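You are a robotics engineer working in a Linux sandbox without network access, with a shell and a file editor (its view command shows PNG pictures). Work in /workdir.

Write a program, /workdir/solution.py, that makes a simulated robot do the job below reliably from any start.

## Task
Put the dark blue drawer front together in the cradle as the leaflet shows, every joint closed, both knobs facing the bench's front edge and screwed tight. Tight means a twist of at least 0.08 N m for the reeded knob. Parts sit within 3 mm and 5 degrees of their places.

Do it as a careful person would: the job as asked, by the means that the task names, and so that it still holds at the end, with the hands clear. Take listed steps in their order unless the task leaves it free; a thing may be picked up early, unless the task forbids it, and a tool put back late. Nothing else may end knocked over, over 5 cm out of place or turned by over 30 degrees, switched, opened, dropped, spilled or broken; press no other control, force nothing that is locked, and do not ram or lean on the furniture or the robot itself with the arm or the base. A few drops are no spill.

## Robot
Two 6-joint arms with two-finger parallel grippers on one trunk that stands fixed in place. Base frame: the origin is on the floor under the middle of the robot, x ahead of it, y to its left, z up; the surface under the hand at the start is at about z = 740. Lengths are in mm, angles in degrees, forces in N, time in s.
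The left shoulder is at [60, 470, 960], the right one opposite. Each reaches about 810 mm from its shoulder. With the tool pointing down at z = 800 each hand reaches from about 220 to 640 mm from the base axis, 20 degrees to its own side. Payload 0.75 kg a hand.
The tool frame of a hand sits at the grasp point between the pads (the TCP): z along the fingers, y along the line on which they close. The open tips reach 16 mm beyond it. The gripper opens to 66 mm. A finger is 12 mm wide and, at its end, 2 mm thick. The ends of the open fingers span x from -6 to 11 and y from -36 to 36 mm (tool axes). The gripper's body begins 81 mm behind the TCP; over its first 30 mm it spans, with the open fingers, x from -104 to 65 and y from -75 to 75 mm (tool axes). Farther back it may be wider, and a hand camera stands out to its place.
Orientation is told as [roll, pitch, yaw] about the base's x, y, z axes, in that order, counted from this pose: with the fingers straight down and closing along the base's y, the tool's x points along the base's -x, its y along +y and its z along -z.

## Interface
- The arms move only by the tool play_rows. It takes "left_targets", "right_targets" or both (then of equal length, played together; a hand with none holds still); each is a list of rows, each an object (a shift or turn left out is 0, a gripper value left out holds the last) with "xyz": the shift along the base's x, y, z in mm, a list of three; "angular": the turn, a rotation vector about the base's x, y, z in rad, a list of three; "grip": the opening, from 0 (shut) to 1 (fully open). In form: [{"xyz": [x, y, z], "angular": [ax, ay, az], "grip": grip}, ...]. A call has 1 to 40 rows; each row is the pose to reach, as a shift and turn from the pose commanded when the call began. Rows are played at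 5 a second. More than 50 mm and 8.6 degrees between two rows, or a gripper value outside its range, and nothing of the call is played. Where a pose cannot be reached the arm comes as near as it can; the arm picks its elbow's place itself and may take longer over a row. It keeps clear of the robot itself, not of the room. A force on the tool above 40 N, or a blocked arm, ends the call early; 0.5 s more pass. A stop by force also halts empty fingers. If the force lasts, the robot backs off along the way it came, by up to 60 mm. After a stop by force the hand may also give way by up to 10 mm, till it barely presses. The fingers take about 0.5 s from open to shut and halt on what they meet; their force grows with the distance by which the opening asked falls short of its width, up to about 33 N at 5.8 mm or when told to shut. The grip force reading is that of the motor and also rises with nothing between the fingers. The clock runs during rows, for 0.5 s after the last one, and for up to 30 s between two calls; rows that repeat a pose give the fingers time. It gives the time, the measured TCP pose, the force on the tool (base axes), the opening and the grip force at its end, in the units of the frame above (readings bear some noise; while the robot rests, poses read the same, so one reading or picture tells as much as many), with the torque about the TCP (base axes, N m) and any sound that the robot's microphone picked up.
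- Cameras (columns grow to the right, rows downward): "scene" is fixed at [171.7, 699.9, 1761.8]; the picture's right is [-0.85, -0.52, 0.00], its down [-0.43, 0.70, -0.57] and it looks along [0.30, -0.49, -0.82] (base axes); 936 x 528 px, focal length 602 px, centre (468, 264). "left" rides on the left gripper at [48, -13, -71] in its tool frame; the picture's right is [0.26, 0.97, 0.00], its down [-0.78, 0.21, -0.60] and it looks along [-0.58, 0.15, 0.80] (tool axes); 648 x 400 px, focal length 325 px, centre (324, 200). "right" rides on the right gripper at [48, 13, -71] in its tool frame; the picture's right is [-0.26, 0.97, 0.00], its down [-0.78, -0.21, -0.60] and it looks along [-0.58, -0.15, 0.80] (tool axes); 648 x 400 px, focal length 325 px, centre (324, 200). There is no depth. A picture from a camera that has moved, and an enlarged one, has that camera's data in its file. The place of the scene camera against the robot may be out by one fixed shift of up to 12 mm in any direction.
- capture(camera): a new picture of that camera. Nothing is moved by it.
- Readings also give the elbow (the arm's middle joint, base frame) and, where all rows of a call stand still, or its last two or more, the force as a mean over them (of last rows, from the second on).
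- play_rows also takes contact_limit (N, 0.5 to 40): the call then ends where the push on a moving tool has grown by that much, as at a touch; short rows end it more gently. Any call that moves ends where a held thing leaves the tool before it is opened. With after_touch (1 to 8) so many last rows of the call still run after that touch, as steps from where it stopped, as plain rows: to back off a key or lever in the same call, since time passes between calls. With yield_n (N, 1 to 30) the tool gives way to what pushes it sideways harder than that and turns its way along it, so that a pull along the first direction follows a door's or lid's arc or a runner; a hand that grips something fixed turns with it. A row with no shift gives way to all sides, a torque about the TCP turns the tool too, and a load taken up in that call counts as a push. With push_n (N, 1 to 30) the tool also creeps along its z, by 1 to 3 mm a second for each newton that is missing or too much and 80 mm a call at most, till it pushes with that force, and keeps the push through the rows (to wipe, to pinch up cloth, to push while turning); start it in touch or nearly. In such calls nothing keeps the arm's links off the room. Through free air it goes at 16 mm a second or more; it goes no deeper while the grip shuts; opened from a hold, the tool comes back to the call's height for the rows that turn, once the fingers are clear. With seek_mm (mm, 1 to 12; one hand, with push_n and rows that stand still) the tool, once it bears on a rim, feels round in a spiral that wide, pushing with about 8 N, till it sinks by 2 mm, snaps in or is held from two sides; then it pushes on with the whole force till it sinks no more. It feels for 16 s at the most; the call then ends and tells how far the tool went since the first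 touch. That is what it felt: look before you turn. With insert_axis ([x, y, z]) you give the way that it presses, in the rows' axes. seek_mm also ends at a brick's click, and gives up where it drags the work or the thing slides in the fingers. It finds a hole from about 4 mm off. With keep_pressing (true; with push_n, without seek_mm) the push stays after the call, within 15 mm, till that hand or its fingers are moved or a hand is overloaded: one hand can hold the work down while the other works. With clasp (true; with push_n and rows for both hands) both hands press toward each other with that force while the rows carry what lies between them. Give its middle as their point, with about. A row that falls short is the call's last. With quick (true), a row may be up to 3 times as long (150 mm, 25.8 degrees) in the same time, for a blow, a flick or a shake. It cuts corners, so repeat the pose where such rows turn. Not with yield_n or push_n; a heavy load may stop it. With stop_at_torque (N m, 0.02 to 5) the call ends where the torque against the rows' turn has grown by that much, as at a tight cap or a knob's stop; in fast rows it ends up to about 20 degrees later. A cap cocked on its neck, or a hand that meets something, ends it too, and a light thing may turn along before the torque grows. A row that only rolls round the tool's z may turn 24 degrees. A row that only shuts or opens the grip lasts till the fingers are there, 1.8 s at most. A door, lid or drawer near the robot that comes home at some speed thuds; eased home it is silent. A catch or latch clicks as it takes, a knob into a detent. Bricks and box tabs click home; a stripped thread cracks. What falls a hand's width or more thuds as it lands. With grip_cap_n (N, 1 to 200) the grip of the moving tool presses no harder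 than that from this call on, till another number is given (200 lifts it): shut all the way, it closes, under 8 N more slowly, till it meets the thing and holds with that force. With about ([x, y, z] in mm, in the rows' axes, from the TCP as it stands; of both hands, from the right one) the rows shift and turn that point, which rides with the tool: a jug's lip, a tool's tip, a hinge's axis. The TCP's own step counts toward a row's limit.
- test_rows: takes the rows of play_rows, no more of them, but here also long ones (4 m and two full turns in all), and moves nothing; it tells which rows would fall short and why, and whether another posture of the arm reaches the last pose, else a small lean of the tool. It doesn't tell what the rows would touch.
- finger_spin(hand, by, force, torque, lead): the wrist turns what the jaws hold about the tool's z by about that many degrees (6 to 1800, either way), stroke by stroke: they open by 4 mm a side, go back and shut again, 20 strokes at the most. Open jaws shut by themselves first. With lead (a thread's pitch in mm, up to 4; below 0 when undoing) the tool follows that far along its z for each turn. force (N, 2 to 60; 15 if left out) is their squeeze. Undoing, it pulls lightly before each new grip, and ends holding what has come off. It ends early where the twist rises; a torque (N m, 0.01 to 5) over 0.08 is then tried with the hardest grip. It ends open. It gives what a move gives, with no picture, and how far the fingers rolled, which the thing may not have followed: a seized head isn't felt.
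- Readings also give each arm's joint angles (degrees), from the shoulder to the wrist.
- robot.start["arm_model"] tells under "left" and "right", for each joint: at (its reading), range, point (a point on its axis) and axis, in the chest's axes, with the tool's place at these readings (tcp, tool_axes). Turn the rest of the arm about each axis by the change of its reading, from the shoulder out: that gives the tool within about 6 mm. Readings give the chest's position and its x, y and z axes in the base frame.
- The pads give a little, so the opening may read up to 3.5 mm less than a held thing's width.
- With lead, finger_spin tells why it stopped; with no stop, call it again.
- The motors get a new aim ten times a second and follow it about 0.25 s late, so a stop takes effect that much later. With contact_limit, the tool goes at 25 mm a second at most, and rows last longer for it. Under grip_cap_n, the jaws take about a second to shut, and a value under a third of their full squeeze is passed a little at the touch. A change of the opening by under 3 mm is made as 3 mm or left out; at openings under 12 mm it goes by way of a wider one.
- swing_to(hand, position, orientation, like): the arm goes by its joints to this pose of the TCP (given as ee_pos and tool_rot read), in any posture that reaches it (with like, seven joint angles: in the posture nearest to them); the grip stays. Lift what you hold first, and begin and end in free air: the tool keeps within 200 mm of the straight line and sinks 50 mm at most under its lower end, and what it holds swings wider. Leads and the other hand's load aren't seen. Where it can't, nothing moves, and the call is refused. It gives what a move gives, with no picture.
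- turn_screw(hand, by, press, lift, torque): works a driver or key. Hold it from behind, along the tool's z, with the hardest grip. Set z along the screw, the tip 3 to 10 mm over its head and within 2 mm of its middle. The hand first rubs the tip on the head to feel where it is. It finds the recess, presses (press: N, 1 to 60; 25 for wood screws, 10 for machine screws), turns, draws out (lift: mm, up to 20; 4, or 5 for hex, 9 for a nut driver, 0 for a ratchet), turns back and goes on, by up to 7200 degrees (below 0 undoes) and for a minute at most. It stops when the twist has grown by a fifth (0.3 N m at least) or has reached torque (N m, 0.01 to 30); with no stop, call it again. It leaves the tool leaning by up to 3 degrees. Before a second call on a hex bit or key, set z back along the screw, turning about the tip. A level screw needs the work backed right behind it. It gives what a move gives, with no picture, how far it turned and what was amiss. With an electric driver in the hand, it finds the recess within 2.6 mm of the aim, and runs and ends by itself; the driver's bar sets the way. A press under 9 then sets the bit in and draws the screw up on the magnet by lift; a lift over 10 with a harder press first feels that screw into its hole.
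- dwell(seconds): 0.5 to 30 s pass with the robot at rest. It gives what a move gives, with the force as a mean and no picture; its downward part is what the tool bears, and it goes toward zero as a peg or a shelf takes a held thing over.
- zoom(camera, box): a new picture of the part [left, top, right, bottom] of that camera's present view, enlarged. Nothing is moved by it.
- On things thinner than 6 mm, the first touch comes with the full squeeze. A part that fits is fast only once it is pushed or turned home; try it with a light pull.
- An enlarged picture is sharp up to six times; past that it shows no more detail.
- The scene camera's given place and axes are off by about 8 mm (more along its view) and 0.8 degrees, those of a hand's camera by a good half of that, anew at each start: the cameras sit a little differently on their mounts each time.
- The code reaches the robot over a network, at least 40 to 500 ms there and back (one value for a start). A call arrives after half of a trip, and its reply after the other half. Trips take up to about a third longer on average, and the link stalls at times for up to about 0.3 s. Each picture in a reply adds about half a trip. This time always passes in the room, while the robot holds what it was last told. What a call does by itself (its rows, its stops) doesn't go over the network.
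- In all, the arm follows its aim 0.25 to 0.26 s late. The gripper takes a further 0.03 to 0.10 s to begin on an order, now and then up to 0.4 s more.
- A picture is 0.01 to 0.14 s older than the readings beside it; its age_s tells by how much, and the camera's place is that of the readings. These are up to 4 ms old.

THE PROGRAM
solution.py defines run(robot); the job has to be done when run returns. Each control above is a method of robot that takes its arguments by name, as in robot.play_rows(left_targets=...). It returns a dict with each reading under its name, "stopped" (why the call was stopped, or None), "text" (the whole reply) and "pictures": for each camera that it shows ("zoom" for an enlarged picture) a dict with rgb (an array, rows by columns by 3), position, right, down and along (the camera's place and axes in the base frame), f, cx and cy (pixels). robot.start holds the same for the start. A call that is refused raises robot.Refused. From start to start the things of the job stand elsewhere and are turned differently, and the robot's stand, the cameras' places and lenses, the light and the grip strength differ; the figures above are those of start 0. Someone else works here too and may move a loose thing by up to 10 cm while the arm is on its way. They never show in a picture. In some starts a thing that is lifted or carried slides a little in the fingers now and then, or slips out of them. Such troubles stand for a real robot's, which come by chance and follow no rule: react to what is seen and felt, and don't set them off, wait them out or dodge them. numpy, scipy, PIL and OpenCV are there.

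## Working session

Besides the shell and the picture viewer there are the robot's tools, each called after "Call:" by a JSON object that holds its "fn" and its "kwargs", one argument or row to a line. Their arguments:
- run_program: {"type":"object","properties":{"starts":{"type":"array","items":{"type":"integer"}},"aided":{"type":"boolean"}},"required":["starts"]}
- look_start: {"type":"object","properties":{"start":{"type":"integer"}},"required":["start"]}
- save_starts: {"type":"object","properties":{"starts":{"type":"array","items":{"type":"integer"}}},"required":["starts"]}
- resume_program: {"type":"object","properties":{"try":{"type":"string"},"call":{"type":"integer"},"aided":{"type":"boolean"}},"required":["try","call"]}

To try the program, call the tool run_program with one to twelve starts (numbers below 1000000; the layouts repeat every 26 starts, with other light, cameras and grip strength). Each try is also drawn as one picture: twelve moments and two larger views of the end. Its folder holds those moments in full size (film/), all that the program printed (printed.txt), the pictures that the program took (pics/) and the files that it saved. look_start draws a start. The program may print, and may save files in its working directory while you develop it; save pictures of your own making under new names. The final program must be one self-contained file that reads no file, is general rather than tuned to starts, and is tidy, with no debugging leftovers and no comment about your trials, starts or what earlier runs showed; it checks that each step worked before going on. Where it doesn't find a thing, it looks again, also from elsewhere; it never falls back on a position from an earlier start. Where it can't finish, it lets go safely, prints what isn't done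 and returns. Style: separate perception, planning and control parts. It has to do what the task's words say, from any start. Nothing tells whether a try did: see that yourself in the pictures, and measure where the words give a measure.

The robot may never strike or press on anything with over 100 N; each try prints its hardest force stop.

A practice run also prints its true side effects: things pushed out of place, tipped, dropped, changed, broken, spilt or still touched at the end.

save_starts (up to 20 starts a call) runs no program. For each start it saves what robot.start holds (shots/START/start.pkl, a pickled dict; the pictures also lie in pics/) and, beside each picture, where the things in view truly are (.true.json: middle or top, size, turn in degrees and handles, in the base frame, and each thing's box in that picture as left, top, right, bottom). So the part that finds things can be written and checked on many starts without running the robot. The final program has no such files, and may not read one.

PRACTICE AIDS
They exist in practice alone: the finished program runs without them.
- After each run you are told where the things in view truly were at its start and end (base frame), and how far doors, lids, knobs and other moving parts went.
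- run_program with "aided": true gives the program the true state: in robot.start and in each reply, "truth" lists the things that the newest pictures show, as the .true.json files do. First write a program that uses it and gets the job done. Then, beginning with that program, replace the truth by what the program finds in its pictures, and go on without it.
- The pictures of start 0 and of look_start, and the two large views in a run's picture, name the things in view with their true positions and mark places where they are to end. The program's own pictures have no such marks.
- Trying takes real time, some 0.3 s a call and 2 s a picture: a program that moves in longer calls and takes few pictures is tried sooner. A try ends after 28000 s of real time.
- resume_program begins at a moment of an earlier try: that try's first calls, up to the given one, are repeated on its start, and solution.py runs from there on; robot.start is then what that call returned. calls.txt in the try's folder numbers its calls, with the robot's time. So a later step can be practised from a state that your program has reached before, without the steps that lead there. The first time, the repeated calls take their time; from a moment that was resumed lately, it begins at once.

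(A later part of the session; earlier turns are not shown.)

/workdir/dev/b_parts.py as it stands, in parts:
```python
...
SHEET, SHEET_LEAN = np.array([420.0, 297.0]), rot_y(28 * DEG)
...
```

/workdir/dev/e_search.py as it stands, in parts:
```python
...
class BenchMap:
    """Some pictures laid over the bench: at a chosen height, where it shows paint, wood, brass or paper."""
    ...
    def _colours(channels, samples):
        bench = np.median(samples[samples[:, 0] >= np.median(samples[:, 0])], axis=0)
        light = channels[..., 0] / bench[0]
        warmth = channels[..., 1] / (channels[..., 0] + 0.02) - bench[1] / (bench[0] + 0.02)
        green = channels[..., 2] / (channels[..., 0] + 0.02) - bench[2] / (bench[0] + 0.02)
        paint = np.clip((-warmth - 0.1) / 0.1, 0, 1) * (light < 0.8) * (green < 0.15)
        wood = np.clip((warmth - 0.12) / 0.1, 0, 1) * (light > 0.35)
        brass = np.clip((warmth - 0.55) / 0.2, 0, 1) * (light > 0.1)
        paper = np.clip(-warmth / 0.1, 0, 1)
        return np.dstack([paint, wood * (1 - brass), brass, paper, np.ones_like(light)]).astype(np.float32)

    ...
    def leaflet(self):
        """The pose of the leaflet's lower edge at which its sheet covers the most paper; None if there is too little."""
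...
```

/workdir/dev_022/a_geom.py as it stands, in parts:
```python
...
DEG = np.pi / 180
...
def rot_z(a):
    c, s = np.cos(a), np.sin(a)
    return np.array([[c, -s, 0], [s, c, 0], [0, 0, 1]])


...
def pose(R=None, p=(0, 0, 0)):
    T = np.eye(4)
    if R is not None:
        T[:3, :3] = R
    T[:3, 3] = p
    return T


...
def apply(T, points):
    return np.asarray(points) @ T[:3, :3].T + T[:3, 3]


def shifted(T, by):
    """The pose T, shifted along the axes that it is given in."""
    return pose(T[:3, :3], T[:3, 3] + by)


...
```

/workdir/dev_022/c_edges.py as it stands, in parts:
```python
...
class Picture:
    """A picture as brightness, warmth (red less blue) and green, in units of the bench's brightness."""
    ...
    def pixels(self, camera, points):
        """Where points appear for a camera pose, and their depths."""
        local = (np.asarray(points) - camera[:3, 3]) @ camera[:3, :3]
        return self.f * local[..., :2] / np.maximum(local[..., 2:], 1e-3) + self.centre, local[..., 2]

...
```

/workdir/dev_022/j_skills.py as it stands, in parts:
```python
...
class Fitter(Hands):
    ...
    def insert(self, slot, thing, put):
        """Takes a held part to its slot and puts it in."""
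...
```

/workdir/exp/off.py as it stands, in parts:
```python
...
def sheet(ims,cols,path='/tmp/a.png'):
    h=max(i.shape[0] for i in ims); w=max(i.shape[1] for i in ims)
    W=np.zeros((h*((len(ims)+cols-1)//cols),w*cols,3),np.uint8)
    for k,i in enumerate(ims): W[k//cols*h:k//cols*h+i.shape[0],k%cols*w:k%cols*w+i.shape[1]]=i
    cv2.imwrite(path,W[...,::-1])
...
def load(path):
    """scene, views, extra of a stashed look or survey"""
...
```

```bash
cd /workdir && cat dev/j_skills.py
```

```text
# ======================================================================================
# Control: taking, passing on and fitting parts
# ======================================================================================


class Fitter(Hands):
    """The skills of the job. Each checks its outcome and raises a Setback if that is wrong."""

    PADS = np.array([(0, 0, 12), (0, 0, -12), (0, 12, 0)], float)
    KNOB_CLEAR, LIGHT_GRIP, FIRM_GRIP = 39.0, 8, 14
    STEADYING_PUSH, LEANING_PUSH, LEAN_BACK = 12.0, 1.0, 16.0
    SNUG_TWIST, LASTING_TWIST, TIGHT_TWIST = 0.1, 0.17, 0.27

    def find(self, cameras, thing, focus=None):
        """Measures where a thing is, from the cameras named; those but the first are enlarged to the focus."""
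        self.expect([self.view(camera, focus if k else None) for k, camera in enumerate(cameras)], thing)

    def grasp_of(self, thing):
        return thing.grasp.measured(self.scene.belief.values[thing.name])

    def close_on(self, hand, thing, grasp, cameras):
        """From the end of the grasp's way in: goes in by sight and shuts the fingers."""
        scene = self.scene
        self.find(cameras, thing)
        self.glide(hand, grasp.approach(scene.pose(thing))[1])
        self.find(cameras, thing)
        try:
            tool = grasp.approach(scene.pose(thing))[0]
            self.glide(hand, tool, stride=7)
            self.settle(hand, tool, self.PADS, 1.3, tries=3)
            self.grip(hand, 0)
            if gap(scene.tool(hand), tool)[0] > 7:
                raise Setback(f"the hand doesn't get to the {thing.family}")
            if not grasp.width - 4.2 < scene.opening[hand] < grasp.width + 2.5:
                raise Lost(thing)
        except Setback:
            self.open_and_leave(hand, grasp, scene.pose(thing))
            raise

    def open_and_leave(self, hand, grasp, T):
        self.grip(hand, grasp.opening)
        tools = grasp.approach(T)
        start = self.scene.tool(hand)
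        self.glide(hand, *(shifted(start, tool[:3, 3] - tools[0][:3, 3]) for tool in tools[1:]), stride=8)

    def pick(self, thing, option):
        hand, grasp = option.arm.hand, option.grasp
        self.travel(option.arm, grasp.opening)
        self.close_on(hand, thing, grasp, [hand])
        self.scene.hold(hand, thing, grasp.squared or grasp)
        self.sync()
        self.glide(hand, shifted(self.scene.tool(hand), 45 * EZ), stride=9)
        self.find([hand], thing)

    def pass_on(self, thing, meeting):
        """Hands a part to the other hand."""
        scene, giver, taker, grasp = self.scene, thing.holder, other(thing.holder), meeting.grasp
        self.travel(meeting.arm)
        self.find([giver], thing)
        self.travel(self.arm(taker).reaching(grasp.approach(scene.pose(thing))[2], 6 * DEG), grasp.opening)
        self.close_on(taker, thing, grasp, [taker, giver])
        given, T = self.grasp_of(thing), scene.pose(thing)
        scene.hold(taker, thing, grasp)
        self.open_and_leave(giver, given, T)
        self.find([taker, giver], thing)

    def lay_down(self, thing, option):
        scene, hand = self.scene, thing.holder
        self.travel(self.arm(hand).reaching(shifted(option.pose @ option.grasp.tool, 45 * EZ), 6 * DEG))
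        for height in (8, 0):
            scene.track([self.view(hand)], [thing])
            self.glide(hand, shifted(option.pose @ self.grasp_of(thing).tool, (height - 1) * EZ), stride=8, free=height > 0)
        self.ease(hand)
        grasp = self.grasp_of(thing)
        scene.let_go(thing)
        self.open_and_leave(hand, grasp, scene.pose(thing))
        self.find([hand], thing)

    # Fitting a part into its slot

    def aim(self, slot, thing, lift, nudge=0.0, roll=0.0):
        """The tool's pose with the held part so far from home, shifted by the nudge and turned round the way in."""
        T = slot.socket(self.scene.pose) @ shifted(slot.raised(lift), nudge) @ pose(rot_x(roll))
        return T @ self.grasp_of(thing).tool

    def offsets(self, slot, thing, nudge=0.0):
        """How far the part's leading points are from home: along the way in, and aside from it; and its turn."""
        T, points = inverse(slot.socket(self.scene.pose)) @ self.scene.pose(thing), slot.leading_points()
        ways = apply(T, points) - apply(slot.offset, points) - nudge
        lifts = -ways @ slot.way
        return lifts, np.linalg.norm(ways + lifts[:, None] * slot.way, axis=1), gap(T, slot.offset)[1]

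    def joint_points(self, slot, lift):
        """Points that show the part's leading end and what it goes into."""
        base = self.scene.pose(slot.base.thing)
        return np.vstack([apply(base @ slot.raised(lift + more), slot.leading_points()) for more in (0, 10)])

    def watch(self, hand, slot, grasp, anew=False):
        """Puts the free hand's camera where it sees the joint, or sees it from a new side; returns the cameras to use."""
        arm, base, points = self.arm(hand), self.scene.pose(slot.base.thing), self.joint_points(slot, slot.depth + 6)
        tools = [base @ slot.raised(lift) @ grasp.tool for lift in (0, slot.depth / 2, slot.depth)]
        tools += grasp.approach(base @ slot.offset)[1:]
        tools += [base @ slot.offset @ pose(rot_x(roll)) @ grasp.tool for roll in slot.rolls]
        avoid = [there for tool in tools if (there := arm.reaching(tool, np.pi))]
        if anew:
            across = 1.6 * unit(points.mean(0) - self.scene.belief.pose(self.scene.camera(other(hand)))[:3, 3])
        elif len(slot.guides) == 3:
            across = EX
        else:
            across = unit(points.mean(0) - (tools[2] @ self.scene.belief.values[hand + " camera"])[:3, 3])
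        goal = self.viewpoint(other(hand), points, avoid, across=across)
        if not goal:
            self.park(other(hand))
            return [hand, "scene"]
        self.travel(goal, FULL_OPENING)
        return [hand, other(hand)]

    def line_up(self, slot, thing, entry, nudge, cameras):
        """Brings the part's leading end, by sight, just short of an entry."""
        for attempt in range(6):
            points = apply(self.scene.belief.values[thing.name], slot.leading_points())
            self.settle(thing.holder, self.aim(slot, thing, entry + 3.5, nudge), points, 0.7, slot.way)
            self.find(cameras, thing, self.joint_points(slot, entry))
            lifts, aside, angle = self.offsets(slot, thing, nudge)
            if aside.max() < 0.9 + 0.2 * attempt and angle < (1.5 + 0.3 * attempt) * DEG and lifts.max() < entry + 7:
                return

    def push(self, slot, thing, lift, nudge, force):
        """Moves the part on to so far from home, and presses there with a force."""
        way = self.scene.pose(slot.base.thing)[:3, :3] @ slot.way
        self.press(thing.holder, self.aim(slot, thing, lift, nudge), force * way)
        return self.offsets(slot, thing)[0]

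    def step_in(self, slot, thing, entry, nudge):
        """Takes the part gently a little past an entry."""
        if self.push(slot, thing, entry - 4.5, nudge, 0).max() > entry - 2.5:
            self.push(slot, thing, entry - 4.5, nudge, 3)

    def push_home(self, slot, thing, force):
        """Pushes the part to its stop, harder where it sticks, and presses it there with a force."""
        lift, extra = self.offsets(slot, thing)[0].mean(), 0
        while extra < 15:
            target = max(lift - 16, slot.stop)
            before, lift = lift, self.push(slot, thing, target, 0, extra + force * (target == 0)).mean()
            if lift < slot.stop + 2:
                break
            extra += 5 * (before - lift < 2)

    def draw_back(self, slot, thing, lift):
        """Draws a held part straight back till it is so far from home."""
        way = self.scene.pose(slot.base.thing)[:3, :3] @ slot.way * (self.offsets(slot, thing)[0].min() - lift)
        self.glide(thing.holder, shifted(self.scene.tool(thing.holder), way), stride=8)

    def look_round(self, slot, thing, entry, cameras):
        """Puts less trust in what is known, and looks at a joint from where the cameras are and from a new side."""
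        self.scene.relax(0.3)
        self.find(cameras, thing, self.joint_points(slot, entry))
        cameras[:] = self.watch(thing.holder, slot, self.grasp_of(thing), anew=True)
        self.find(cameras, thing, self.joint_points(slot, entry))

    def enter(self, slot, thing, cameras):
        """Takes a held part as far into its slot as it goes without being turned, and looks after each step."""
        tries, pushes, entry = dict.fromkeys(slot.entries, 0), 0, slot.depth
        while True:
            self.scene.sway()
            self.find(cameras, thing, self.joint_points(slot, entry))
            lift = self.offsets(slot, thing)[0].max()
            entry = max((entry for entry in slot.entries if lift > entry - 1.8), default=0)
            if pushes and lift < slot.stop + 2 + 0.6 * pushes:
                return
            if pushes == 3 or entry and tries[entry] == len(slot.nudges(entry)):
                raise Setback(f"the {slot.title} won't go in")
            if entry:
                if tries[entry] == 2:
                    self.look_round(slot, thing, entry, cameras)
                nudge = slot.nudges(entry)[tries[entry]]
                tries[entry] += 1
                self.line_up(slot, thing, entry, nudge, cameras)
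                self.step_in(slot, thing, entry, nudge)
            else:
                pushes += 1
                self.push_home(slot, thing, 5 * pushes)

    def stand_up(self, slot, thing, cameras):
        """Brings a rail that is home and still held, and the front with it, to where it belongs in the cradle."""
        scene, hand = self.scene, thing.holder
        self.ease(hand)
        for attempt in range(3):
            home = slot.nominal(scene.pose(scene.cradle))
            if abs(apply(inverse(home), scene.pose(thing)[:3, 3])[0]) < 1 + 0.4 * attempt:
                break
            self.settle(hand, home @ self.grasp_of(thing).tool, self.PADS, 0.6, EZ)
            scene.sway()
            self.find(cameras, thing)

    def fit(self, slot, thing, cameras):
        """Brings a part that is held before or in its slot home, and lets go of it."""
        scene, hand = self.scene, thing.holder
        try:
            self.enter(slot, thing, cameras)
            if slot.kind is KNOB:
                self.glide(hand, *(self.aim(slot, thing, slot.stop, roll=roll) for roll in slot.rolls), stride=25, free=False)
            elif slot.kind is RAIL:
                self.stand_up(slot, thing, cameras)
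        except Setback:
            if self.grips(hand):
                self.draw_back(slot, thing, slot.depth + 14)
                raise
            if self.offsets(slot, thing)[0].mean() > min(slot.entries) - 4:
                raise
        grasp, T = self.grasp_of(thing), scene.pose(thing)
        scene.seat(thing, slot.base.thing, inverse(scene.pose(slot.base.thing)) @ slot.socket(scene.pose) @ slot.raised(slot.stop))
        slot.thing = thing
        self.ease(hand)
        self.open_and_leave(hand, grasp, T)
        scene.sway()
        self.find(cameras, thing)
        if slot.kind is not KNOB:
            self.check_home(slot)

    def check_home(self, slot):
        lifts, aside, angle = self.offsets(slot, slot.thing)
        if lifts.mean() > 2.5 or lifts.max() > 4 or aside.max() > 8 or angle > 6 * DEG:
            raise Setback(f"the {slot.title} isn't home")
        self.scene.belief.observe(slot.thing.frame, slot.base.thing.frame, slot.offset, spread((0.3, 1.5, 0.7), (2.5, 0.6, 0.5)))
        slot.fast = True

    def insert(self, slot, thing, put):
        """Takes a held part to its slot and puts it in."""
        hand = thing.holder
        self.scene.turn(thing, inverse(put.turn))
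        self.travel(put.arm)
        self.find([hand], thing)
        self.glide(hand, self.aim(slot, thing, slot.depth + 12))
        self.fit(slot, thing, self.watch(hand, slot, self.grasp_of(thing)))

    def reseat(self, slot):
        """Takes hold of a part that doesn't sit right in its slot, and brings it home."""
        thing = slot.thing
        option = Planner(self.space(), thing, slot).regrasp()
        if not option:
            raise Setback(f"the {slot.title} is out of reach")
        hand = option.arm.hand
        self.travel(option.arm, option.grasp.opening)
        cameras = self.watch(hand, slot, option.grasp)
        self.close_on(hand, thing, option.grasp, cameras)
        self.scene.hold(hand, thing, option.grasp)
        slot.thing = None
        self.sync()
        self.fit(slot, thing, cameras)

    # Screwing a knob tight

    def centre_on(self, hand, slot):
        """Measures a knob on its stud and puts the open fingers round it; returns how far it is from home."""
        scene, knob = self.scene, slot.thing
        self.grip(hand, self.KNOB_CLEAR)
        scene.sway()
        scene.belief.loosen(knob.name, spread((0, 0.7, 0.7), (1, 0.3, 0.3)))
        self.find([hand], knob)
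        axes = axes_from(scene.pose(slot.base.thing)[:3, 0], scene.tool(hand)[:3, 1])
        self.settle(hand, pose(axes, apply(scene.pose(knob), -KNOB_GRIP * EX)), self.PADS, 0.9)
        return self.offsets(slot, knob)[0].mean()

    def twist(self, hand, moves, squeeze):
        torque = self.arms.twist(hand, moves, squeeze)
        self.sync()
        return torque

    def run_down(self, hand, start, end, strokes):
        """Turns a knob by some light strokes while the hand stays centred; returns their number, and if it got stiff."""
        centre = self.scene.tool(hand)[:3, 3]
        for count in range(1, strokes + 1):
            torque = self.twist(hand, [(self.KNOB_CLEAR, start), (0, end)], self.LIGHT_GRIP)
            stiff = torque > self.SNUG_TWIST or self.scene.opening[hand] < 20
            if stiff or np.linalg.norm(self.scene.tool(hand)[:3, 3] - centre) > 2.5:
                break
        return count, stiff

    def feel_home(self, hand, start, end):
        """Turns a knob by one stroke in short pieces; True as soon as it gets stiff."""
        self.twist(hand, [(self.KNOB_CLEAR, start), (0, start)], self.FIRM_GRIP)
        for angle in np.linspace(start, end, int(abs(end - start) / (22 * DEG)) + 2)[1:]:
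            before = self.scene.tool(hand)[:3, 3]
            torque = self.twist(hand, [(0, angle)], self.FIRM_GRIP)
            jump = np.linalg.norm(self.scene.tool(hand)[:3, 3] - before)
            if torque > self.SNUG_TWIST + 0.02 or jump > 1.8 or self.scene.opening[hand] < KNOB_WIDTH - 4:
                return True
        return False

    def pull_tight(self, hand, start):
        """Turns a knob on by small steps with the hardest grip; True once it bears a twist that shows it tight."""
        torques = []
        self.twist(hand, [(self.KNOB_CLEAR, start)], HARDEST_GRIP)
        for angle in np.arange(1, 10) * 1.1 * DEG:
            torques.append(self.twist(hand, [(0, start + SIDE[hand] * angle)], HARDEST_GRIP))
            if self.scene.opening[hand] < KNOB_WIDTH - 6 or len(torques) > 3 and max(torques[-2:]) < self.SNUG_TWIST:
                return False
            if len(torques) > 1 and torques[-2] > self.SNUG_TWIST and torques[-1] > self.TIGHT_TWIST:
                return True
        return np.mean(torques[-5:]) > self.LASTING_TWIST

    def screw(self, hand, slot):
        """Screws the knob that the hand is at down its stud and tight."""
        strokes, stiff, lift = 0, False, self.centre_on(hand, slot)
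        start, end = self.space().stroke(self.arm(hand))
        lead = PITCH * max(abs(end - start) / (2 * np.pi), 0.1)
        while strokes * lead < 3 * THREAD:
            if lift < 2.5 and (stiff or lift < 0.7) and self.pull_tight(hand, start):
                slot.fast = True
                return
            if lift > THREAD - 0.3:
                self.grip(hand, 0)
                self.glide(hand, self.scene.tool(hand) @ pose(None, (lift - THREAD + 2) * EZ), free=False)
            free = min(int((lift - 1.5) / lead), 5)
            count, stiff = self.run_down(hand, start, end, free) if free > 0 else (1, self.feel_home(hand, start, end))
            strokes, lift = strokes + count, self.centre_on(hand, slot)
        raise Setback(f"the {slot.title} doesn't get tight")

    def steady(self, option, rail, cameras):
        """Takes hold of the top rail, stands the front upright and holds it down."""
        scene, hand = self.scene, option.arm.hand
        self.travel(option.arm, option.grasp.opening)
        scene.sway()
        self.close_on(hand, rail.thing, option.grasp, cameras)
        self.steadying = hand
        target = tool = rail.nominal(scene.pose(scene.cradle)) @ option.grasp.tool
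        self.settle(hand, tool, self.PADS, 0.8, EZ)
        for _ in range(3):
            self.press(hand, target, -self.STEADYING_PUSH * EZ)
            miss = (scene.tool(hand) - tool)[:3, 3] * (1, 1, 0)
            if np.linalg.norm(miss) < 1.2:
                break
            target = shifted(target, -miss)
        scene.sway()

    def release(self, option, rail):
        """Takes the steadying hand off the top rail, and leaves the front upright.

        One finger leans the front back, so that its foot slides up to the front cheeks, and lets it down gently.
        """
        hand, grasp, home = option.arm.hand, option.grasp, rail.nominal(self.scene.pose(self.scene.cradle))
        self.steadying = None
        try:
            self.ease(hand)
            self.grip(hand, grasp.opening)
            self.press(hand, shifted(home @ grasp.tool, self.LEAN_BACK * EX), self.LEANING_PUSH * EX, stride=3)
            self.glide(hand, home @ grasp.tool, stride=2)
        finally:
            self.open_and_leave(hand, grasp, home)
        self.scene.sway()

    def straighten(self, rail):
        """Stands the front upright by the middle of its top rail."""
        holder = cheapest(rail_hold(self.space(), rail.thing, hand, self.middle) for hand in SIDE)
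        if not holder:
            raise Setback(f"the {rail.title} is out of reach")
        try:
            self.steady(holder, rail, [holder.arm.hand, other(holder.arm.hand)])
        finally:
            if self.steadying:
                self.release(holder, rail)

    def tighten(self, slot, rail):
        """Screws a knob tight that sits on its stud, while the other hand steadies the front if it can."""
        scene, knob = self.scene, slot.thing
        turner, holder = screwing(self.space(), slot, rail.thing, scene.pose(scene.cradle))
        if not turner:
            raise Setback(f"the {slot.title} is out of reach")
        hand = turner.arm.hand
        self.travel(turner.arm, self.KNOB_CLEAR)
        try:
            if holder:
                self.steady(holder, rail, [other(hand), hand])
                if np.abs(self.arm(hand).q - turner.arm.q).max() > 5 * DEG:
                    self.travel(turner.arm, self.KNOB_CLEAR)
            self.find([hand], knob)
            self.glide(hand, turner.grasp.approach(scene.pose(slot.base.thing) @ slot.raised(THREAD))[1])
            try:
                self.screw(hand, slot)
            finally:
                T = scene.pose(knob)
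                self.open_and_leave(hand, turner.grasp.measured(inverse(scene.tool(hand)) @ T), T)
        finally:
            if self.steadying:
                self.release(holder, rail)
```

```bash
cd /workdir && cat dev/k_job.py dev/y_debug.py dev/z_run.py
```

```text
# ======================================================================================
# Control: the job
# ======================================================================================


class Job(Fitter):
    """Follows the leaflet's steps."""

    PIECES_OF_WORK, SETBACKS, CORRECTIONS = 70, 16, 3

    def __init__(self, robot):
        super().__init__(robot)
        self.steps = assembly()
        self.slots, self.top = [slot for step in self.steps[1:] for slot in step], self.steps[-2][0]
        self.failures = self.reseatings = self.straightenings = 0
        self.stale, self.faults, self.moved = False, [], set()
        for hand in SIDE:
            self.scene.place_camera(hand, self.scene.view(hand, robot.start["pictures"][hand]))

    def take_stock(self):
        """Finds every thing's place, and which way round it lies."""
        if self.stale or self.scene.missing():
            self.stale = False
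            self.survey()
        self.identify()

    def strike_out(self):
        """Opens the slots again whose parts are gone from them."""
        self.steps[0][0].thing = self.scene.cradle
        for slot in self.slots:
            if slot.thing not in self.scene.things:
                slot.thing, slot.fast = None, False

    def move_aside(self, thing, slot=None):
        """Lays a held part down where it can be taken for a slot, or else where it is out of the way."""
        space, cradle = self.space(), self.scene.pose(self.scene.cradle)
        if not slot:
            space = built(space, [slot for slot in self.slots if slot.kind is not KNOB], cradle)
        option = Planner(space, thing, slot).resting_place(thing.holder, self.grasp_of(thing), self.is_bare)
        if not option:
            raise Setback(f"there is no room to lay the {thing.family} down")
        self.moved.add(thing)
        self.lay_down(thing, option)

    def clear_away(self, things):
        """Moves the first of some loose parts that can be taken out of the way; False if none can."""
        for thing in things:
            option = Planner(self.space(), thing).best_pick()
            if option:
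                self.pick(thing, option)
                self.move_aside(thing)
                return True
        return False

    def fill(self, slots):
        """Fills one of some slots, unless a part first has to be moved away that they would shut in."""
        scene, space, kind = self.scene, self.space(), slots[0].kind
        trapped = [thing for thing in scene.loose()
                   if thing not in self.moved and shut_in(space, thing, slots, scene.pose(scene.cradle))]
        parts = [thing for thing in trapped if thing.kind is kind][:1]
        stuck = [thing for thing in trapped if thing not in parts]
        if self.clear_away(stuck):
            return
        parts = parts or [thing for thing in scene.loose() if thing.kind is kind]
        options = [Option(option.cost, option.arm, option.grasp, slot=slot, thing=thing)
                   for slot, thing in itertools.product(slots, parts)
                   if (option := Planner(space, thing, slot).best_pick())]
        choice = cheapest(options)
        if stuck or not choice:
            if self.clear_away(part for thing in stuck or parts for part in obstacles(space, thing)):
                return
        if not choice:
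            raise Setback(f"no part for the {slots[0].title} can be taken")
        self.pick(choice.thing, choice)
        self.deliver(choice.thing, sorted(slots, key=lambda slot: slot is not choice.slot))

    def deliver(self, thing, slots):
        """Puts a held part into one of some slots, if need be by the other hand, or else lays it down."""
        slots = [slot for slot in slots if slot.kind is thing.kind and not slot.thing]
        for _ in range(2):
            planners = [Planner(self.space(), thing, slot) for slot in slots]
            for planner in planners:
                put = planner.put(thing.holder, self.grasp_of(thing), 4 * DEG)
                if put:
                    return self.insert(planner.slot, thing, put)
            meeting = next(filter(None, (planner.handover(thing.holder, self.grasp_of(thing)) for planner in planners)), None)
            if not meeting:
                break
            self.pass_on(thing, meeting)
        self.move_aside(thing, *slots[:1])

    def next_slots(self):
        """The slots of the first step that aren't done."""
        return next(filter(None, ([slot for slot in step if not slot.fast] for step in self.steps[1:])), [])

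    def inspect(self):
        """Looks at the front from both ends; returns the slots that gape, those out of place, and its top's lean in mm."""
        scene, slots = self.scene, [slot for slot in self.slots if slot.thing]
        cradle = scene.pose(scene.cradle)
        for hand, s in SIDE.items():
            points = apply(cradle, list(itertools.product([-12], (-60 * s, -180 * s), (35, 120, 200))))
            goal = self.viewpoint(hand, points, facing=unit((-1, -1.2 * s, 0.7)), nearest=220)
            self.travel(goal, FULL_OPENING) if goal else self.park(hand)
        scene.sway()
        for slot in slots:
            scene.belief.loosen(slot.thing.name, spread(0.4, 0.6))
        self.expect([self.view(hand) for hand in SIDE], self.top.thing)
        cradle, gaping, astray = scene.pose(scene.cradle), [], []
        for slot in slots:
            distance, angle = gap(scene.pose(slot.thing), slot.nominal(cradle))
            if slot.kind is RAIL and self.offsets(slot, slot.thing)[0].max() > 2.2:
                gaping.append(slot)
            if distance > (3 if slot.kind is RAIL else 4) or angle > 5 * DEG:
                astray.append(slot)
        return gaping, astray, abs(apply(inverse(cradle), scene.pose(self.top.thing)[:3, 3])[0])

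    def check_front(self):
        """Inspects the front, and corrects what can be corrected; it is then inspected again."""
        gaping, astray, lean = self.inspect()
        if gaping and self.reseatings < self.CORRECTIONS:
            self.reseatings += 1
            self.top.fast = False
        elif (astray or lean > 2) and not self.next_slots() and self.straightenings < self.CORRECTIONS:
            self.straightenings += 1
            self.straighten(self.top)
        else:
            self.faults = gaping + astray

    def advance(self):
        """Does the next piece of work; returns whether there is none left."""
        self.strike_out()
        for hand in SIDE:
            if self.scene.held(hand):
                self.deliver(self.scene.held(hand), self.next_slots() if self.failures < 3 else [])
                return False
        slots = self.next_slots()
        slack = next((slot for slot in slots if slot.thing), None)
        if self.stale or self.scene.missing() or self.scene.identify():
            self.take_stock()
        elif self.faults is None and self.top.fast:
            self.check_front()
        elif slack and slack.kind is KNOB:
            self.faults = None
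            self.tighten(slack, self.top)
        elif slack:
            self.reseat(slack)
        elif slots:
            self.fill(slots)
        else:
            return True
        return False

    def recover(self, trouble):
        """Forgets what has turned out to be wrong; after two failures in a row, all is looked over again."""
        print(f"Setback: {trouble}")
        self.failures += 1
        self.stale = self.failures > 1
        for hand in filter(self.scene.held, SIDE):
            self.grip(hand, 0)
            if not self.grips(hand):
                self.scene.remove(self.scene.held(hand))
        if isinstance(trouble, Lost) and trouble.thing in self.scene.loose():
            self.scene.remove(trouble.thing)
        self.sync()

    def attempt(self, work):
        """Does some work and returns its result, or None after a setback."""
        try:
            return work()
        except (Setback, self.robot.Refused, np.linalg.LinAlgError) as trouble:
            self.recover(trouble)
            return None

    def carry_out(self):
        setbacks = 0
        for _ in range(self.PIECES_OF_WORK):
            finished = self.attempt(self.advance)
            if finished is None:
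                setbacks += 1
            else:
                self.failures = 0
            if finished or setbacks == self.SETBACKS:
                break
        for thing in filter(None, map(self.scene.held, SIDE)):
            self.attempt(lambda: self.move_aside(thing))
        for hand in 2 * list(SIDE):
            self.attempt(lambda: self.park(hand))

    def report(self):
        undone = [slot.title for slot in self.slots if not slot.fast or slot in (self.faults or [])]
        if undone:
            return "Not done: " + ", ".join(undone)
        return "The drawer front is done." if self.faults is not None else "Not done: the last check"


def run(robot):
    job = Job(robot)
    job.carry_out()
    print(job.report())


# ---- development only ----
import glob, io, pickle, re, sys, time
np.set_printoptions(precision=1, suppress=True, linewidth=220)
G = globals()
def _registry():
    R = {}
    for k, v in G.items():
        if isinstance(v, type) and v.__module__ == G["__name__"]: R["c:" + k] = v
        elif isinstance(v, Kind): R["k:" + k] = v; R["s:" + k] = v.shape
        elif isinstance(v, Shape): R["h:" + k] = v
    for k, v in FINGERS.items(): R[f"f:{k}"] = v
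    R["robot"] = G.get("ROBOT_NOW", R)
    return R
def dumps(obj):
    ids = {id(v): k for k, v in _registry().items()}
    f = io.BytesIO(); p = pickle.Pickler(f); p.persistent_id = lambda o: ids.get(id(o)); p.dump(obj); return f.getvalue()
def loads(b):
    R = _registry(); u = pickle.Unpickler(io.BytesIO(b)); u.persistent_load = R.__getitem__; return u.load()
class Counting:
    def __init__(self, robot):
        self._r, self.start, self.Refused, self.n, self.last = robot, robot.start, robot.Refused, 0, robot.start; self.time = robot.start['time']
    def __getattr__(self, name):
        def call(**kw):
            self.n += 1; self.last = r = getattr(self._r, name)(**kw); self.time = r.get('time', self.time)
            if "truth" in r:
                tt = r["truth"]; TRUTH["raw"] = tt
                if name in ("capture", "zoom"): TRUTH["now"] = (TRUTH.get("now", []) if TRUTH.get("n") == self.n - 1 else []) + [x for x in tt if "centre" in x]; TRUTH["n"] = self.n
            if r.get("stopped") or name in ("finger_spin",) or re.search("sound|hear|crack|click|thud", r["text"]): say("  !", name, r.get("stopped"), "|", " ".join(l for l in r["text"].split("\n") if not re.match(r"(left|right|time|chest)", l))[:420])
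            return r
        return call
def say(*a):
    r = G.get("ROBOT_NOW")
    if not r: return print(*a)
    with open("log.txt", "a") as f: print("[%d %.0f]" % (r.n, r.time), *a, file=f)
def overlay(rgb, E, gam=0.7):
    im = np.ascontiguousarray((255 * (rgb / 255.) ** gam).astype(np.uint8))
    for e in E:
        t = e.misfit(np.zeros_like(e.pixels), np.full(len(e.pixels), 1.5))[1] if hasattr(e, "offsets") else np.ones(len(e.pixels))
        for u, n, tt, f in zip(e.pixels, e.normal, t, e.firm):
            c = ((0, 255, 0) if f else (0, 220, 255)) if tt > 0.2 else (255, 0, 0)
            tn = np.array([n[1], -n[0]]) * 2
            cv2.line(im, tuple((16 * (u - tn)).astype(int).tolist()), tuple((16 * (u + tn)).astype(int).tolist()), c, 1, cv2.LINE_AA, 4)
    return im
def wrap(cls, name):
    def deco(f):
        old = getattr(cls, name); setattr(cls, name, lambda *a, **k: f(old, *a, **k))
    return deco
@wrap(Scene, "view")
def _(old, self, camera, raw, *a, **k):
    v = old(self, camera, raw, *a, **k); v.picture.rgb = raw["rgb"]; v.picture.info = {k: x for k, x in raw.items() if k != "rgb"}
    v.picture.call = G["ROBOT_NOW"].n if "ROBOT_NOW" in G else 0
    return v
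def draw(scene, views):
    ims = []
    for v in views:
        f = Fit(scene.belief, [v.with_bodies(scene.bodies())], [t.frame for t in scene.things]); f._sample()
        for e in f.edges: e.search(4, 9)
        im = overlay(v.picture.rgb, f.edges); ims.append(cv2.resize(im, None, fx=400 / im.shape[0], fy=400 / im.shape[0], interpolation=cv2.INTER_AREA))
    return np.hstack(ims)
def stash(tag, scene, views, extra=None):
    keep = [(v.picture.rgb, v.picture.channels) for v in views]
    for v in views: v.picture.rgb = v.picture.channels = None
    open(f"{tag}.pkl", "wb").write(dumps((scene, views, extra)))
    for v, k in zip(views, keep): v.picture.rgb, v.picture.channels = k
def describe(scene):
    return " ".join("%s%s" % (t.kind.name[:2] + t.name.split()[1], scene.pose(t)[:3, 3].round().astype(int)) for t in scene.things)
SUP = []
@wrap(Scene, "fit")
def _(old, self, views, things, *a):
    f = old(self, views, things, *a); c = sum(f.counts.values(), np.zeros(2)); SUP.append("%d/%d" % tuple(c)); return f
TRUTH = {}
def errs(scene, watched):
    tr = TRUTH.get("now")
    if not tr: return ""
    def err(t):
        c = apply(scene.pose(t), (t.kind.probes.min(0) + t.kind.probes.max(0)) / 2)
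        m = min(tr, key=lambda x: np.linalg.norm(np.array(x["centre"]) - c)); return c - m["centre"]
    ref = [t for t in scene.things if t.placed and t.kind is RAIL][:1]
    return "ERR " + " ".join(str(err(t) - (err(ref[0]) if ref and t is not ref[0] else 0)) for t in watched)
@wrap(Scene, "track")
def _(old, self, views, watched):
    if "ROBOT_NOW" not in G: return old(self, views, watched)
    n = G["ROBOT_NOW"].n; stash(f"look{n:04d}", self, views, watched); before = {t: self.pose(t) for t in self.things}; held = {t: self.belief.values[t.name] for t in watched}
    SUP.clear(); r = old(self, views, watched)
    cv2.imwrite(f"look{n:04d}.jpg", draw(self, views)[..., ::-1])
    gone = [t.name for t in before if t not in self.things]
    say("    look", " ".join("%s d%.1f/%.1f" % (t.name, gap(held[t], self.belief.values[t.name])[0], gap(held[t], self.belief.values[t.name])[1] / DEG) for t in watched), " ".join(SUP), "LOST" * bool(r), "GONE %s" % gone if gone else "", errs(self, watched))
    return r
@wrap(Scene, "survey")
def _(old, self, views):
    if "ROBOT_NOW" not in G: return old(self, views)
    n = G["ROBOT_NOW"].n; stash(f"survey{n:04d}", self, views); t0 = time.process_time()
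    r = old(self, views); say("survey tied", len(r), "of", len(views), describe(self), self.missing(), "%.0fs" % (time.process_time() - t0))
    return r
def checkpoint(job):
    r = G["ROBOT_NOW"]
    if "time" not in r.last: r.dwell(seconds=0.5)
    say("checkpoint"); open("state%04d_t%.2f.pkl" % (r.n, r.last["time"]), "wb").write(dumps(job))
def restore(robot):
    """The job as it was saved at the moment that this run resumes."""
    G["ROBOT_NOW"] = r = Counting(robot)
    if robot.start["time"] > 0:
        start = os.getcwd().split("start")[-1].split("_")[0]
        f = sorted(glob.glob("/workdir/runs/*start%s*/state*_t%.2f.pkl" % (start, robot.start["time"])))[-1]
        r.n = int(f.split("state")[-1][:4]); print("resumed", f)
        return r, loads(open(f, "rb").read())
    return r, None
def gd(g): return 'w%d at%s z%s x%s'%(g.width,g.tool[:3,3].round(),g.tool[:3,2].round(1),g.tool[:3,0].round(1))
@wrap(Fitter,"pick")
def _(old,self,thing,o):
    say("PICK",thing.name,o.arm.hand,gd(o.grasp),"cost %.1f"%o.cost,"q",(o.arm.q/DEG).round(),getattr(o,'slot',None) and o.slot.title); old(self,thing,o); say("  held",gd(self.grasp_of(thing)),"width",self.scene.opening[o.arm.hand])
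@wrap(Fitter,"pass_on")
def _(old,self,thing,o):
    say("PASS",thing.name,gd(o.grasp),"cost %.1f"%o.cost,o.pose[:3,3]); old(self,thing,o); say("  held",gd(self.grasp_of(thing)),"width",self.scene.opening[thing.holder])
@wrap(Fitter,"lay_down")
def _(old,self,thing,o):
    say("LAY",thing.name,o.pose[:3,3],"cost %.1f"%o.cost); old(self,thing,o)
@wrap(Fitter,"insert")
def _(old,self,slot,thing,o):
    say("INSERT",slot.title,thing.holder,"cost %.1f"%o.cost,"q",(o.arm.q/DEG).round()); return old(self,slot,thing,o)
@wrap(Fitter,"offsets")
def _(old,self,slot,thing,*a):
    r=old(self,slot,thing,*a); K=slot.socket(self.scene.pose); T=inverse(K)@self.scene.pose(thing); B=inverse(self.scene.pose(self.scene.cradle))@K
    say("    lift %.1f..%.1f aside %.1f"%(r[0].min(),r[0].max(),r[1].max()),(T[:3,3]-slot.offset[:3,3]),"rot",rotation_vector(T[:3,:3]@slot.offset[:3,:3].T)/DEG,"lean %.1f"%(np.arcsin(B[0,2])/DEG),"F",np.array(self.arms.reply[thing.holder+"_ft_force"]).round() if thing.holder else ""); return r
@wrap(Fitter,"step_in")
def _(old,self,slot,thing,entry,nudge):
    say("  STEP",slot.title,entry,nudge); return old(self,slot,thing,entry,nudge)
@wrap(Fitter,"push_home")
def _(old,self,slot,thing,force):
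    say("  PUSH",slot.title,force); return old(self,slot,thing,force)
@wrap(Fitter,"twist")
def _(old,self,hand,moves,sq):
    r=old(self,hand,moves,sq); say("  twist",[(o,round(a/DEG)) for o,a in moves],sq,"%.2f"%r,self.scene.opening[hand],self.arms.reply[hand+"_ee_pos"]); return r
@wrap(Fitter,"pull_tight")
def _(old,self,*a):
    r=old(self,*a); say("TIGHT",r); return r
@wrap(Fitter,"reseat")
def _(old,self,slot):
    say("RESEAT",slot.title); return old(self,slot)
@wrap(Fitter,"tighten")
def _(old,self,slot,rail):
    say("TIGHTEN",slot.title); return old(self,slot,rail)
@wrap(Fitter,"steady")
def _(old,self,o,rail,cams):
    say("STEADY",o.arm.hand,gd(o.grasp),"cost %.1f"%o.cost); old(self,o,rail,cams); S=self.scene; h=o.arm.hand
    say("  steady miss",(S.tool(h)-rail.nominal(S.pose(S.cradle))@o.grasp.tool)[:3,3],"F",self.arms.reply[h+"_ft_force"])
@wrap(Job,"inspect")
def _(old,self):
    r=old(self); c=self.scene.pose(self.scene.cradle)
    say("INSPECT",[s.title for s in r[0]],[s.title for s in r[1]],"%.1f"%r[2]," ".join(str((inverse(c)@self.scene.pose(s.thing))[:3,3]-s.nominal(np.eye(4))[:3,3]) for s in self.slots if s.thing))
    say("  TRUE",sorted({(x["name"].split()[-1][:2],*map(int,x["centre"])) for x in TRUTH.get("now",[]) if x["name"]!="leaflet"})); return r
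@wrap(Job,"advance")
def _(old,self):
    if self.scene.things: checkpoint(self)
    return old(self)
@wrap(Job,"recover")
def _(old,self,trouble):
    import traceback
    say("SETBACK",repr(trouble)[:110],[f.name for f in traceback.extract_tb(trouble.__traceback__) if f.name not in ("<lambda>","_")][2:]); return old(self,trouble)
@wrap(Fitter,"centre_on")
def _(old,self,hand,slot):
    r=old(self,hand,slot); S=self.scene; say("  knob lift %.1f at"%r,apply(inverse(slot.nominal(S.pose(S.cradle))),S.pose(slot.thing)[:3,3]),"true",sorted({(x["name"].split()[-1][:2],*map(int,x["centre"])) for x in TRUTH.get("now",[]) if x["name"].split()[-1] in ("panel","knob","rail")}),"F other",self.arms.reply[other(hand)+"_ft_force"]); return r
@wrap(Hands,"settle")
def _(old,self,hand,tool,points,tol,*a,**k):
    ms=[]; g=self.glide
    def gl(h,t): ms.append((self.scene.tool(hand)-tool)[:3,3]); g(h,t)
    self.glide=gl
    try: old(self,hand,tool,points,tol,*a,**k)
    finally: del self.glide
    if len(ms)>2: say("    settle",*ms,(self.scene.tool(hand)-tool)[:3,3],"F",np.array(self.arms.reply[hand+"_ft_force"]).round())
def upgrade(job):
    """Brings a job that was saved by older code up to date."""
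    if not hasattr(job,"top"):
        new=assembly()
        for a,b in zip(sum(job.steps,[]),sum(new,[])): b.thing,b.fast=a.thing,getattr(a,"fast",bool(a.thing))
        job.steps=new; job.slots=[s for st in new[1:] for s in st]; job.top=new[-2][0]; job.faults=[]; job.moved=set(); job.steadying=None
        for t in job.scene.things:
            if t.grasp: t.grasp.planned=True
    for k,v in dict(failures=0,reseatings=0,straightenings=0,stale=False).items(): job.__dict__.setdefault(k,v)
    return job
def run(robot):
    import traceback
    robot,job=restore(robot)
    try:
        job=upgrade(job or Job(robot)); job.SETBACKS=7; job.PIECES_OF_WORK=36
        job.carry_out(); say("END",job.report()); print(job.report())
    except Exception:
        say("CRASH",traceback.format_exc()[-900:]); print(traceback.format_exc().strip().split("\n")[-1]); checkpoint(job)
```

```bash
cd /workdir && cat exp/l2.py exp/l3.py exp/off.py; ls /tmp/sights*.pkl | head -30; cat br.sh lg.sh
```

```text
# caches the tied first surveys
import sys; sys.path.insert(0,'/workdir/exp')
from off import *
for d in sys.argv[1:]:
    S,V,_=load(sorted(glob.glob(d+'/survey*.pkl'))[0]); tied=S.survey(V); s=int(d.split('start')[1])
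    sights=[]
    for view in tied:
        camera=S.belief.pose(view.camera); placed=[(S.belief.pose(f),sh) for f,sh in view.bodies+S.bodies() if sh is not BENCH_TOP and sh is not CRADLE.shape]
        sights.append((view.picture.rgb,view.picture.info,camera,silhouette(view.picture,camera,placed)))
    off=np.median([min((x['centre']-apply(S.pose(t),(t.kind.probes.min(0)+t.kind.probes.max(0))/2) for x in truth(s)),key=np.linalg.norm) for t in S.things if t.kind is not CRADLE],axis=0)
    pickle.dump((sights,off),open(f'/tmp/sights{s}.pkl','wb')); print(s,len(tied),off,S.missing(),flush=True)
import sys; sys.path.insert(0,'/workdir/exp')
from off import *
ims=[]
for f in sorted(glob.glob('/tmp/sights*.pkl'),key=lambda f:int(f[11:-4])):
    s=int(f[11:-4]); sights,off=pickle.load(open(f,'rb')); t0=time.time()
    B=BenchMap([(Picture(dict(info,rgb=rgb)),c,m) for rgb,info,c,m in sights]); T=B.leaflet()
    tr=[x for f in glob.glob(f'shots/{s%26}/pics/*.true.json') for x in json.load(open(f))['things'] if x['name']=='leaflet'][:1]
    o='%d %.2f %.1fs '%(s,B.dbg,time.time()-t0)
    if T is not None:
        o+='%s %.0f'%(T[:2,3].round(),np.degrees(np.arctan2(T[1,1],-T[0,1]))*0+np.degrees(np.arctan2(-T[0,1],T[1,1])))
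        for x in tr:
            K=pose(rot_z((x['yaw']+90)*DEG),(*x['centre'][:2],740))@pose(None,(-96.5,0,0))
            o+='  corners off %s'%[(apply(inverse(K),apply(T,(0,v*210,0))+off)-(0,v*210,0))[:2].round().tolist() for v in(-1,1)]
        rgb,info,c,m=sights[0]; im=np.ascontiguousarray(rgb.copy()); px,d=Picture(dict(info,rgb=rgb)).pixels(c,apply(T,np.array([(0,-210,0),(0,210,0),(0,210,297),(0,-210,297)])))
        cv2.polylines(im,[px.astype(np.int32)],True,(255,0,0),2); cv2.putText(im,str(s),(10,50),0,2,(0,255,0),3); ims.append(cv2.resize(im,None,fx=0.42,fy=0.42,interpolation=cv2.INTER_AREA))
    print(o,flush=True)
sheet(ims,5)
import os,sys,pickle,json,time,glob
for f in sorted(glob.glob('/workdir/'+os.environ.get('DEV','dev')+'/[a-y]_*.py')): exec(compile(open(f).read(),f,'exec'))
np.set_printoptions(precision=2,suppress=True,linewidth=190)
def overlay_k(rgb,E,shift=None,k=1,gam=0.7):
    im=cv2.resize((255*(rgb/255.)**gam).astype(np.uint8),None,fx=k,fy=k,interpolation=cv2.INTER_CUBIC)
    for e in E:
        sh=np.zeros_like(e.pixels) if shift is None else shift
        if hasattr(e,'offsets'): w,t=e.misfit(sh,np.full(len(sh),1.5))
        else: t=np.ones(len(sh))
        for u,n,tt,f in zip(e.pixels+sh,e.normal,t,e.firm):
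            c=((0,255,0) if f else (0,220,255)) if tt>0.2 else (255,0,0)
            a=((u+0.5)*k-0.5); tn=np.array([n[1],-n[0]])*2*k
            cv2.line(im,tuple((16*(a-tn)).astype(int).tolist()),tuple((16*(a+tn)).astype(int).tolist()),c,1,cv2.LINE_AA,4)
    return im
def sheet(ims,cols,path='/tmp/a.png'):
    h=max(i.shape[0] for i in ims); w=max(i.shape[1] for i in ims)
    W=np.zeros((h*((len(ims)+cols-1)//cols),w*cols,3),np.uint8)
    for k,i in enumerate(ims): W[k//cols*h:k//cols*h+i.shape[0],k%cols*w:k%cols*w+i.shape[1]]=i
    cv2.imwrite(path,W[...,::-1])
def truth(s):
    th={}
    for f in glob.glob(f'/workdir/shots/{s%26}/pics/*.true.json'):
        for t in json.load(open(f))['things']: th[(t['name'],tuple(t['centre']))]=t
    return [t for t in th.values() if t['name']!='leaflet']
def compare(S,s):
    tr=truth(s); o=[]
    for t in S.things:
        T=S.pose(t); c=apply(T,(t.kind.probes.min(0)+t.kind.probes.max(0))/2)
        if t.family=='cradle': o.append('cradle %s %.1f'%(T[:2,3].round(1),np.degrees(np.arctan2(T[1,0],T[0,0])))); continue
        m=min(tr,key=lambda x:np.linalg.norm(x['centre']-c)); o.append('%s/%s%s'%(t.family[:2],m['name'].split()[-1][:2],(c-m['centre']).round(0).astype(int)))
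    return ' '.join(o)
def readq(r): return {h:joint_angles(h,tool_reading(r,h)) for h in SIDE},{h:r[h+'_grip_width'] for h in SIDE}

def load(path):
    """scene, views, extra of a stashed look or survey"""
    S,V,X=loads(open(path,'rb').read()); d=os.path.dirname(path)
    calls=[int(l.split()[0]) for l in open(d+'/calls.txt') if 'capture' in l or 'zoom' in l]
    files=dict(zip(calls[::-1],sorted(glob.glob(d+'/pics/*.png'),key=lambda f:int(os.path.basename(f).split('_')[0]))[::-1]))
    for v in V:
        f=[files[v.picture.call]]
        rgb=cv2.imread(f[0])[...,::-1]; p=Picture(dict(v.picture.info,rgb=rgb),v.picture.balance); p.rgb=rgb; p.info=v.picture.info; p.call=v.picture.call; v.picture=p
    return S,V,X
/tmp/sights0.pkl
/tmp/sights1.pkl
/tmp/sights11.pkl
/tmp/sights12.pkl
/tmp/sights14.pkl
/tmp/sights15.pkl
/tmp/sights16.pkl
/tmp/sights17.pkl
/tmp/sights18.pkl
/tmp/sights19.pkl
/tmp/sights2.pkl
/tmp/sights20.pkl
/tmp/sights21.pkl
/tmp/sights22.pkl
/tmp/sights23.pkl
/tmp/sights25.pkl
/tmp/sights3.pkl
/tmp/sights4.pkl
/tmp/sights5.pkl
/tmp/sights6.pkl
/tmp/sights7.pkl
/tmp/sights8.pkl
#!/bin/bash
# br.sh NNN: brief logs of a batch
for d in /workdir/runs/$1_start*; do echo "== $(basename $d)"; grep '^\[' $d/log.txt | grep "${G:-SETBACK\|RESEAT\|STEADY\|PICK\|PASS\|LAY\|INSERT\|!\|GONE\|survey\|TIGHT\|PRESS\|INSPECT\|END\|CRASH}" | sed -E 's/ at\[.*\] cost/ c/; s/ q \[[^]]*\]//; s/(survey tied [0-9]+ of [0-9]+).*(\[[^]]*\] [0-9]+s)/\1 \2/' | cut -c1-${W:-200}; done
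#!/bin/bash
# lg.sh dir [pattern]: the log without tracebacks
grep -v '^ \|^$\|^<' /workdir/runs/$1/log.txt | grep -v checkpoint | cut -c1-${W:-170}
```

```bash
cd /workdir && cp dev/e_search.py /tmp/e0.py && for v in 0.1 0.07 0.05; do sed "s|paper = np.clip(-warmth / 0.1, 0, 1)|paper = np.clip(-warmth / $v, 0, 1)|" /tmp/e0.py > dev/e_search.py; echo "== $v"; python3 exp/l3.py | sed -E 's/ [0-9.]+s \[.*corners off//' | tr '\n' ';' | sed 's/\.0//g'; echo; done; cp /tmp/e0.py dev/e_search.py
```

```text
== 0.1
0 14 0.6s [679. 464.] -15;1 1.24 0.5s [726. 444.] -8;2 1.50 0.4s [647. 292.] -1;3 1.13 [[15, -3], [17, -3]];4 1.16 0.4s [696. 238.] -17;5 1.63 [[15, -7], [6, -7]];6 0.98 0.4s [707. 505.] 0;7 1.44 0.4s [696. 342.] 10;8 1.48 0.4s [739. 241.] 2;11 1.24 [[6, 10], [0, 10]];12 0.98 0.4s [714. 216.] 6;14 1.55 [[15, -8], [6, -8]];15 0.99 [[15, -6], [-2, -7]];16 1.51 [[11, 6], [16, 6]];17 1.22 0.4s [746. 370.] 4;18 0.63 [[1, 8], [9, 8]];19 0.83 [[11, 10], [50, 8]];20 1.27 [[11, 12], [5, 12]];21 1.27 [[18, -4], [8, -4]];22 0.94 [[15, -8], [2, -8]];23 12 0.4s [654. 345.] 2;25 0.81 0.4s [746. 334.] 4;
== 0.07
0 1.51 0.5s [679. 466.] -15;1 1.68 0.4s [726. 444.] -7;2 1.68 0.4s [645. 294.] -2;3 1.47 [[11, 2], [19, 2]];4 1.42 0.4s [694. 240.] -18;5 1.67 [[6, 8], [8, 8]];6 1.40 0.4s [707. 505.] 0;7 1.55 0.4s [696. 342.] 10;8 1.68 0.4s [739. 241.] 2;11 1.33 [[-0, 14], [-0, 14]];12 1.23 0.4s [711. 216.] 5;14 1.82 [[15, -8], [6, -8]];15 1.42 [[13, -3], [2, -3]];16 1.87 [[13, 6], [13, 6]];17 1.30 0.4s [744. 371.] 4;18 0.94 [[13, 4], [11, 4]];19 15 [[9, 10], [48, 8]];20 1.57 [[9, 12], [3, 12]];21 1.66 [[16, -3], [7, -3]];22 1.30 [[8, 8], [-5, 8]];23 1.40 0.4s [654. 348.] 0;25 1.18 0.4s [746. 334.] 4;
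== 0.05
0 1.86 0.4s [679. 466.] -15;1 1.83 0.4s [726. 461.] -10;2 1.68 0.4s [645. 294.] -2;3 1.53 [[11, 2], [19, 2]];4 1.48 0.4s [690. 236.] -18;5 1.68 [[6, 8], [8, 8]];6 1.60 0.4s [703. 496.] 1;7 1.56 0.4s [696. 340.] 10;8 1.70 0.4s [739. 243.] 2;11 1.34 [[-0, 14], [-0, 14]];12 1.28 0.4s [711. 216.] 5;14 1.84 [[13, -8], [4, -8]];15 1.73 [[12, -5], [1, -6]];16 1.95 [[11, 6], [11, 6]];17 1.31 0.4s [744. 371.] 4;18 1.26 [[11, 3], [9, 3]];19 18 [[9, 10], [48, 8]];20 1.60 [[9, 12], [3, 12]];21 1.70 [[16, -4], [6, -4]];22 1.59 [[8, 8], [-5, 8]];23 1.52 0.4s [649. 348.] -1;25 1.47 0.4s [744. 334.] 4;
```

```bash
cd /workdir && sed -i 's|paper = np.clip(-warmth / 0.1, 0, 1)|paper = np.clip(-warmth / 0.07, 0, 1)|' dev/e_search.py && cat > exp/l5.py <<'E'
import sys; sys.path.insert(0,'/workdir/exp')
from off import *
s=19; sights,off=pickle.load(open(f'/tmp/sights{s}.pkl','rb'))
B=BenchMap([(Picture(dict(info,rgb=rgb)),c,m) for rgb,info,c,m in sights]); T=B.leaflet()
x=[x for f in glob.glob(f'shots/{s%26}/pics/*.true.json') for x in json.load(open(f))['things'] if x['name']=='leaflet'][0]; print(x)
K=pose(rot_z((x['yaw']+90)*DEG),(*x['centre'][:2],740))@pose(SHEET_LEAN,(-96.5,0,0)); K=shifted(K,-off*(1,1,0))
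ims=[]
for rgb,info,c,m in sights:
    im=np.ascontiguousarray(rgb.copy()); ok=0
    for P,col in ((T,(255,0,0)),(K,(0,255,0))):
        px,d=Picture(dict(info,rgb=rgb)).pixels(c,apply(P,np.array([(0,-210,0),(0,210,0),(0,210,297),(0,-210,297)])))
        if (d>0).all(): cv2.polylines(im,[np.clip(px,-5000,5000).astype(np.int32)],True,col,2); ok=1
    if ok: ims.append(cv2.resize(im,None,fx=400/im.shape[1],fy=400/im.shape[1],interpolation=cv2.INTER_AREA))
sheet(ims,3)
E
python3 exp/l5.py
```

```text
{'name': 'leaflet', 'centre': [644.0, 482.0, 873.0], 'size': [420.0, 193.0, 265.0], 'yaw': -84.0, 'tilt': 0, 'foot_top_z': [740.0, 1005.0], 'box': [159, 149, 418, 386]}
```

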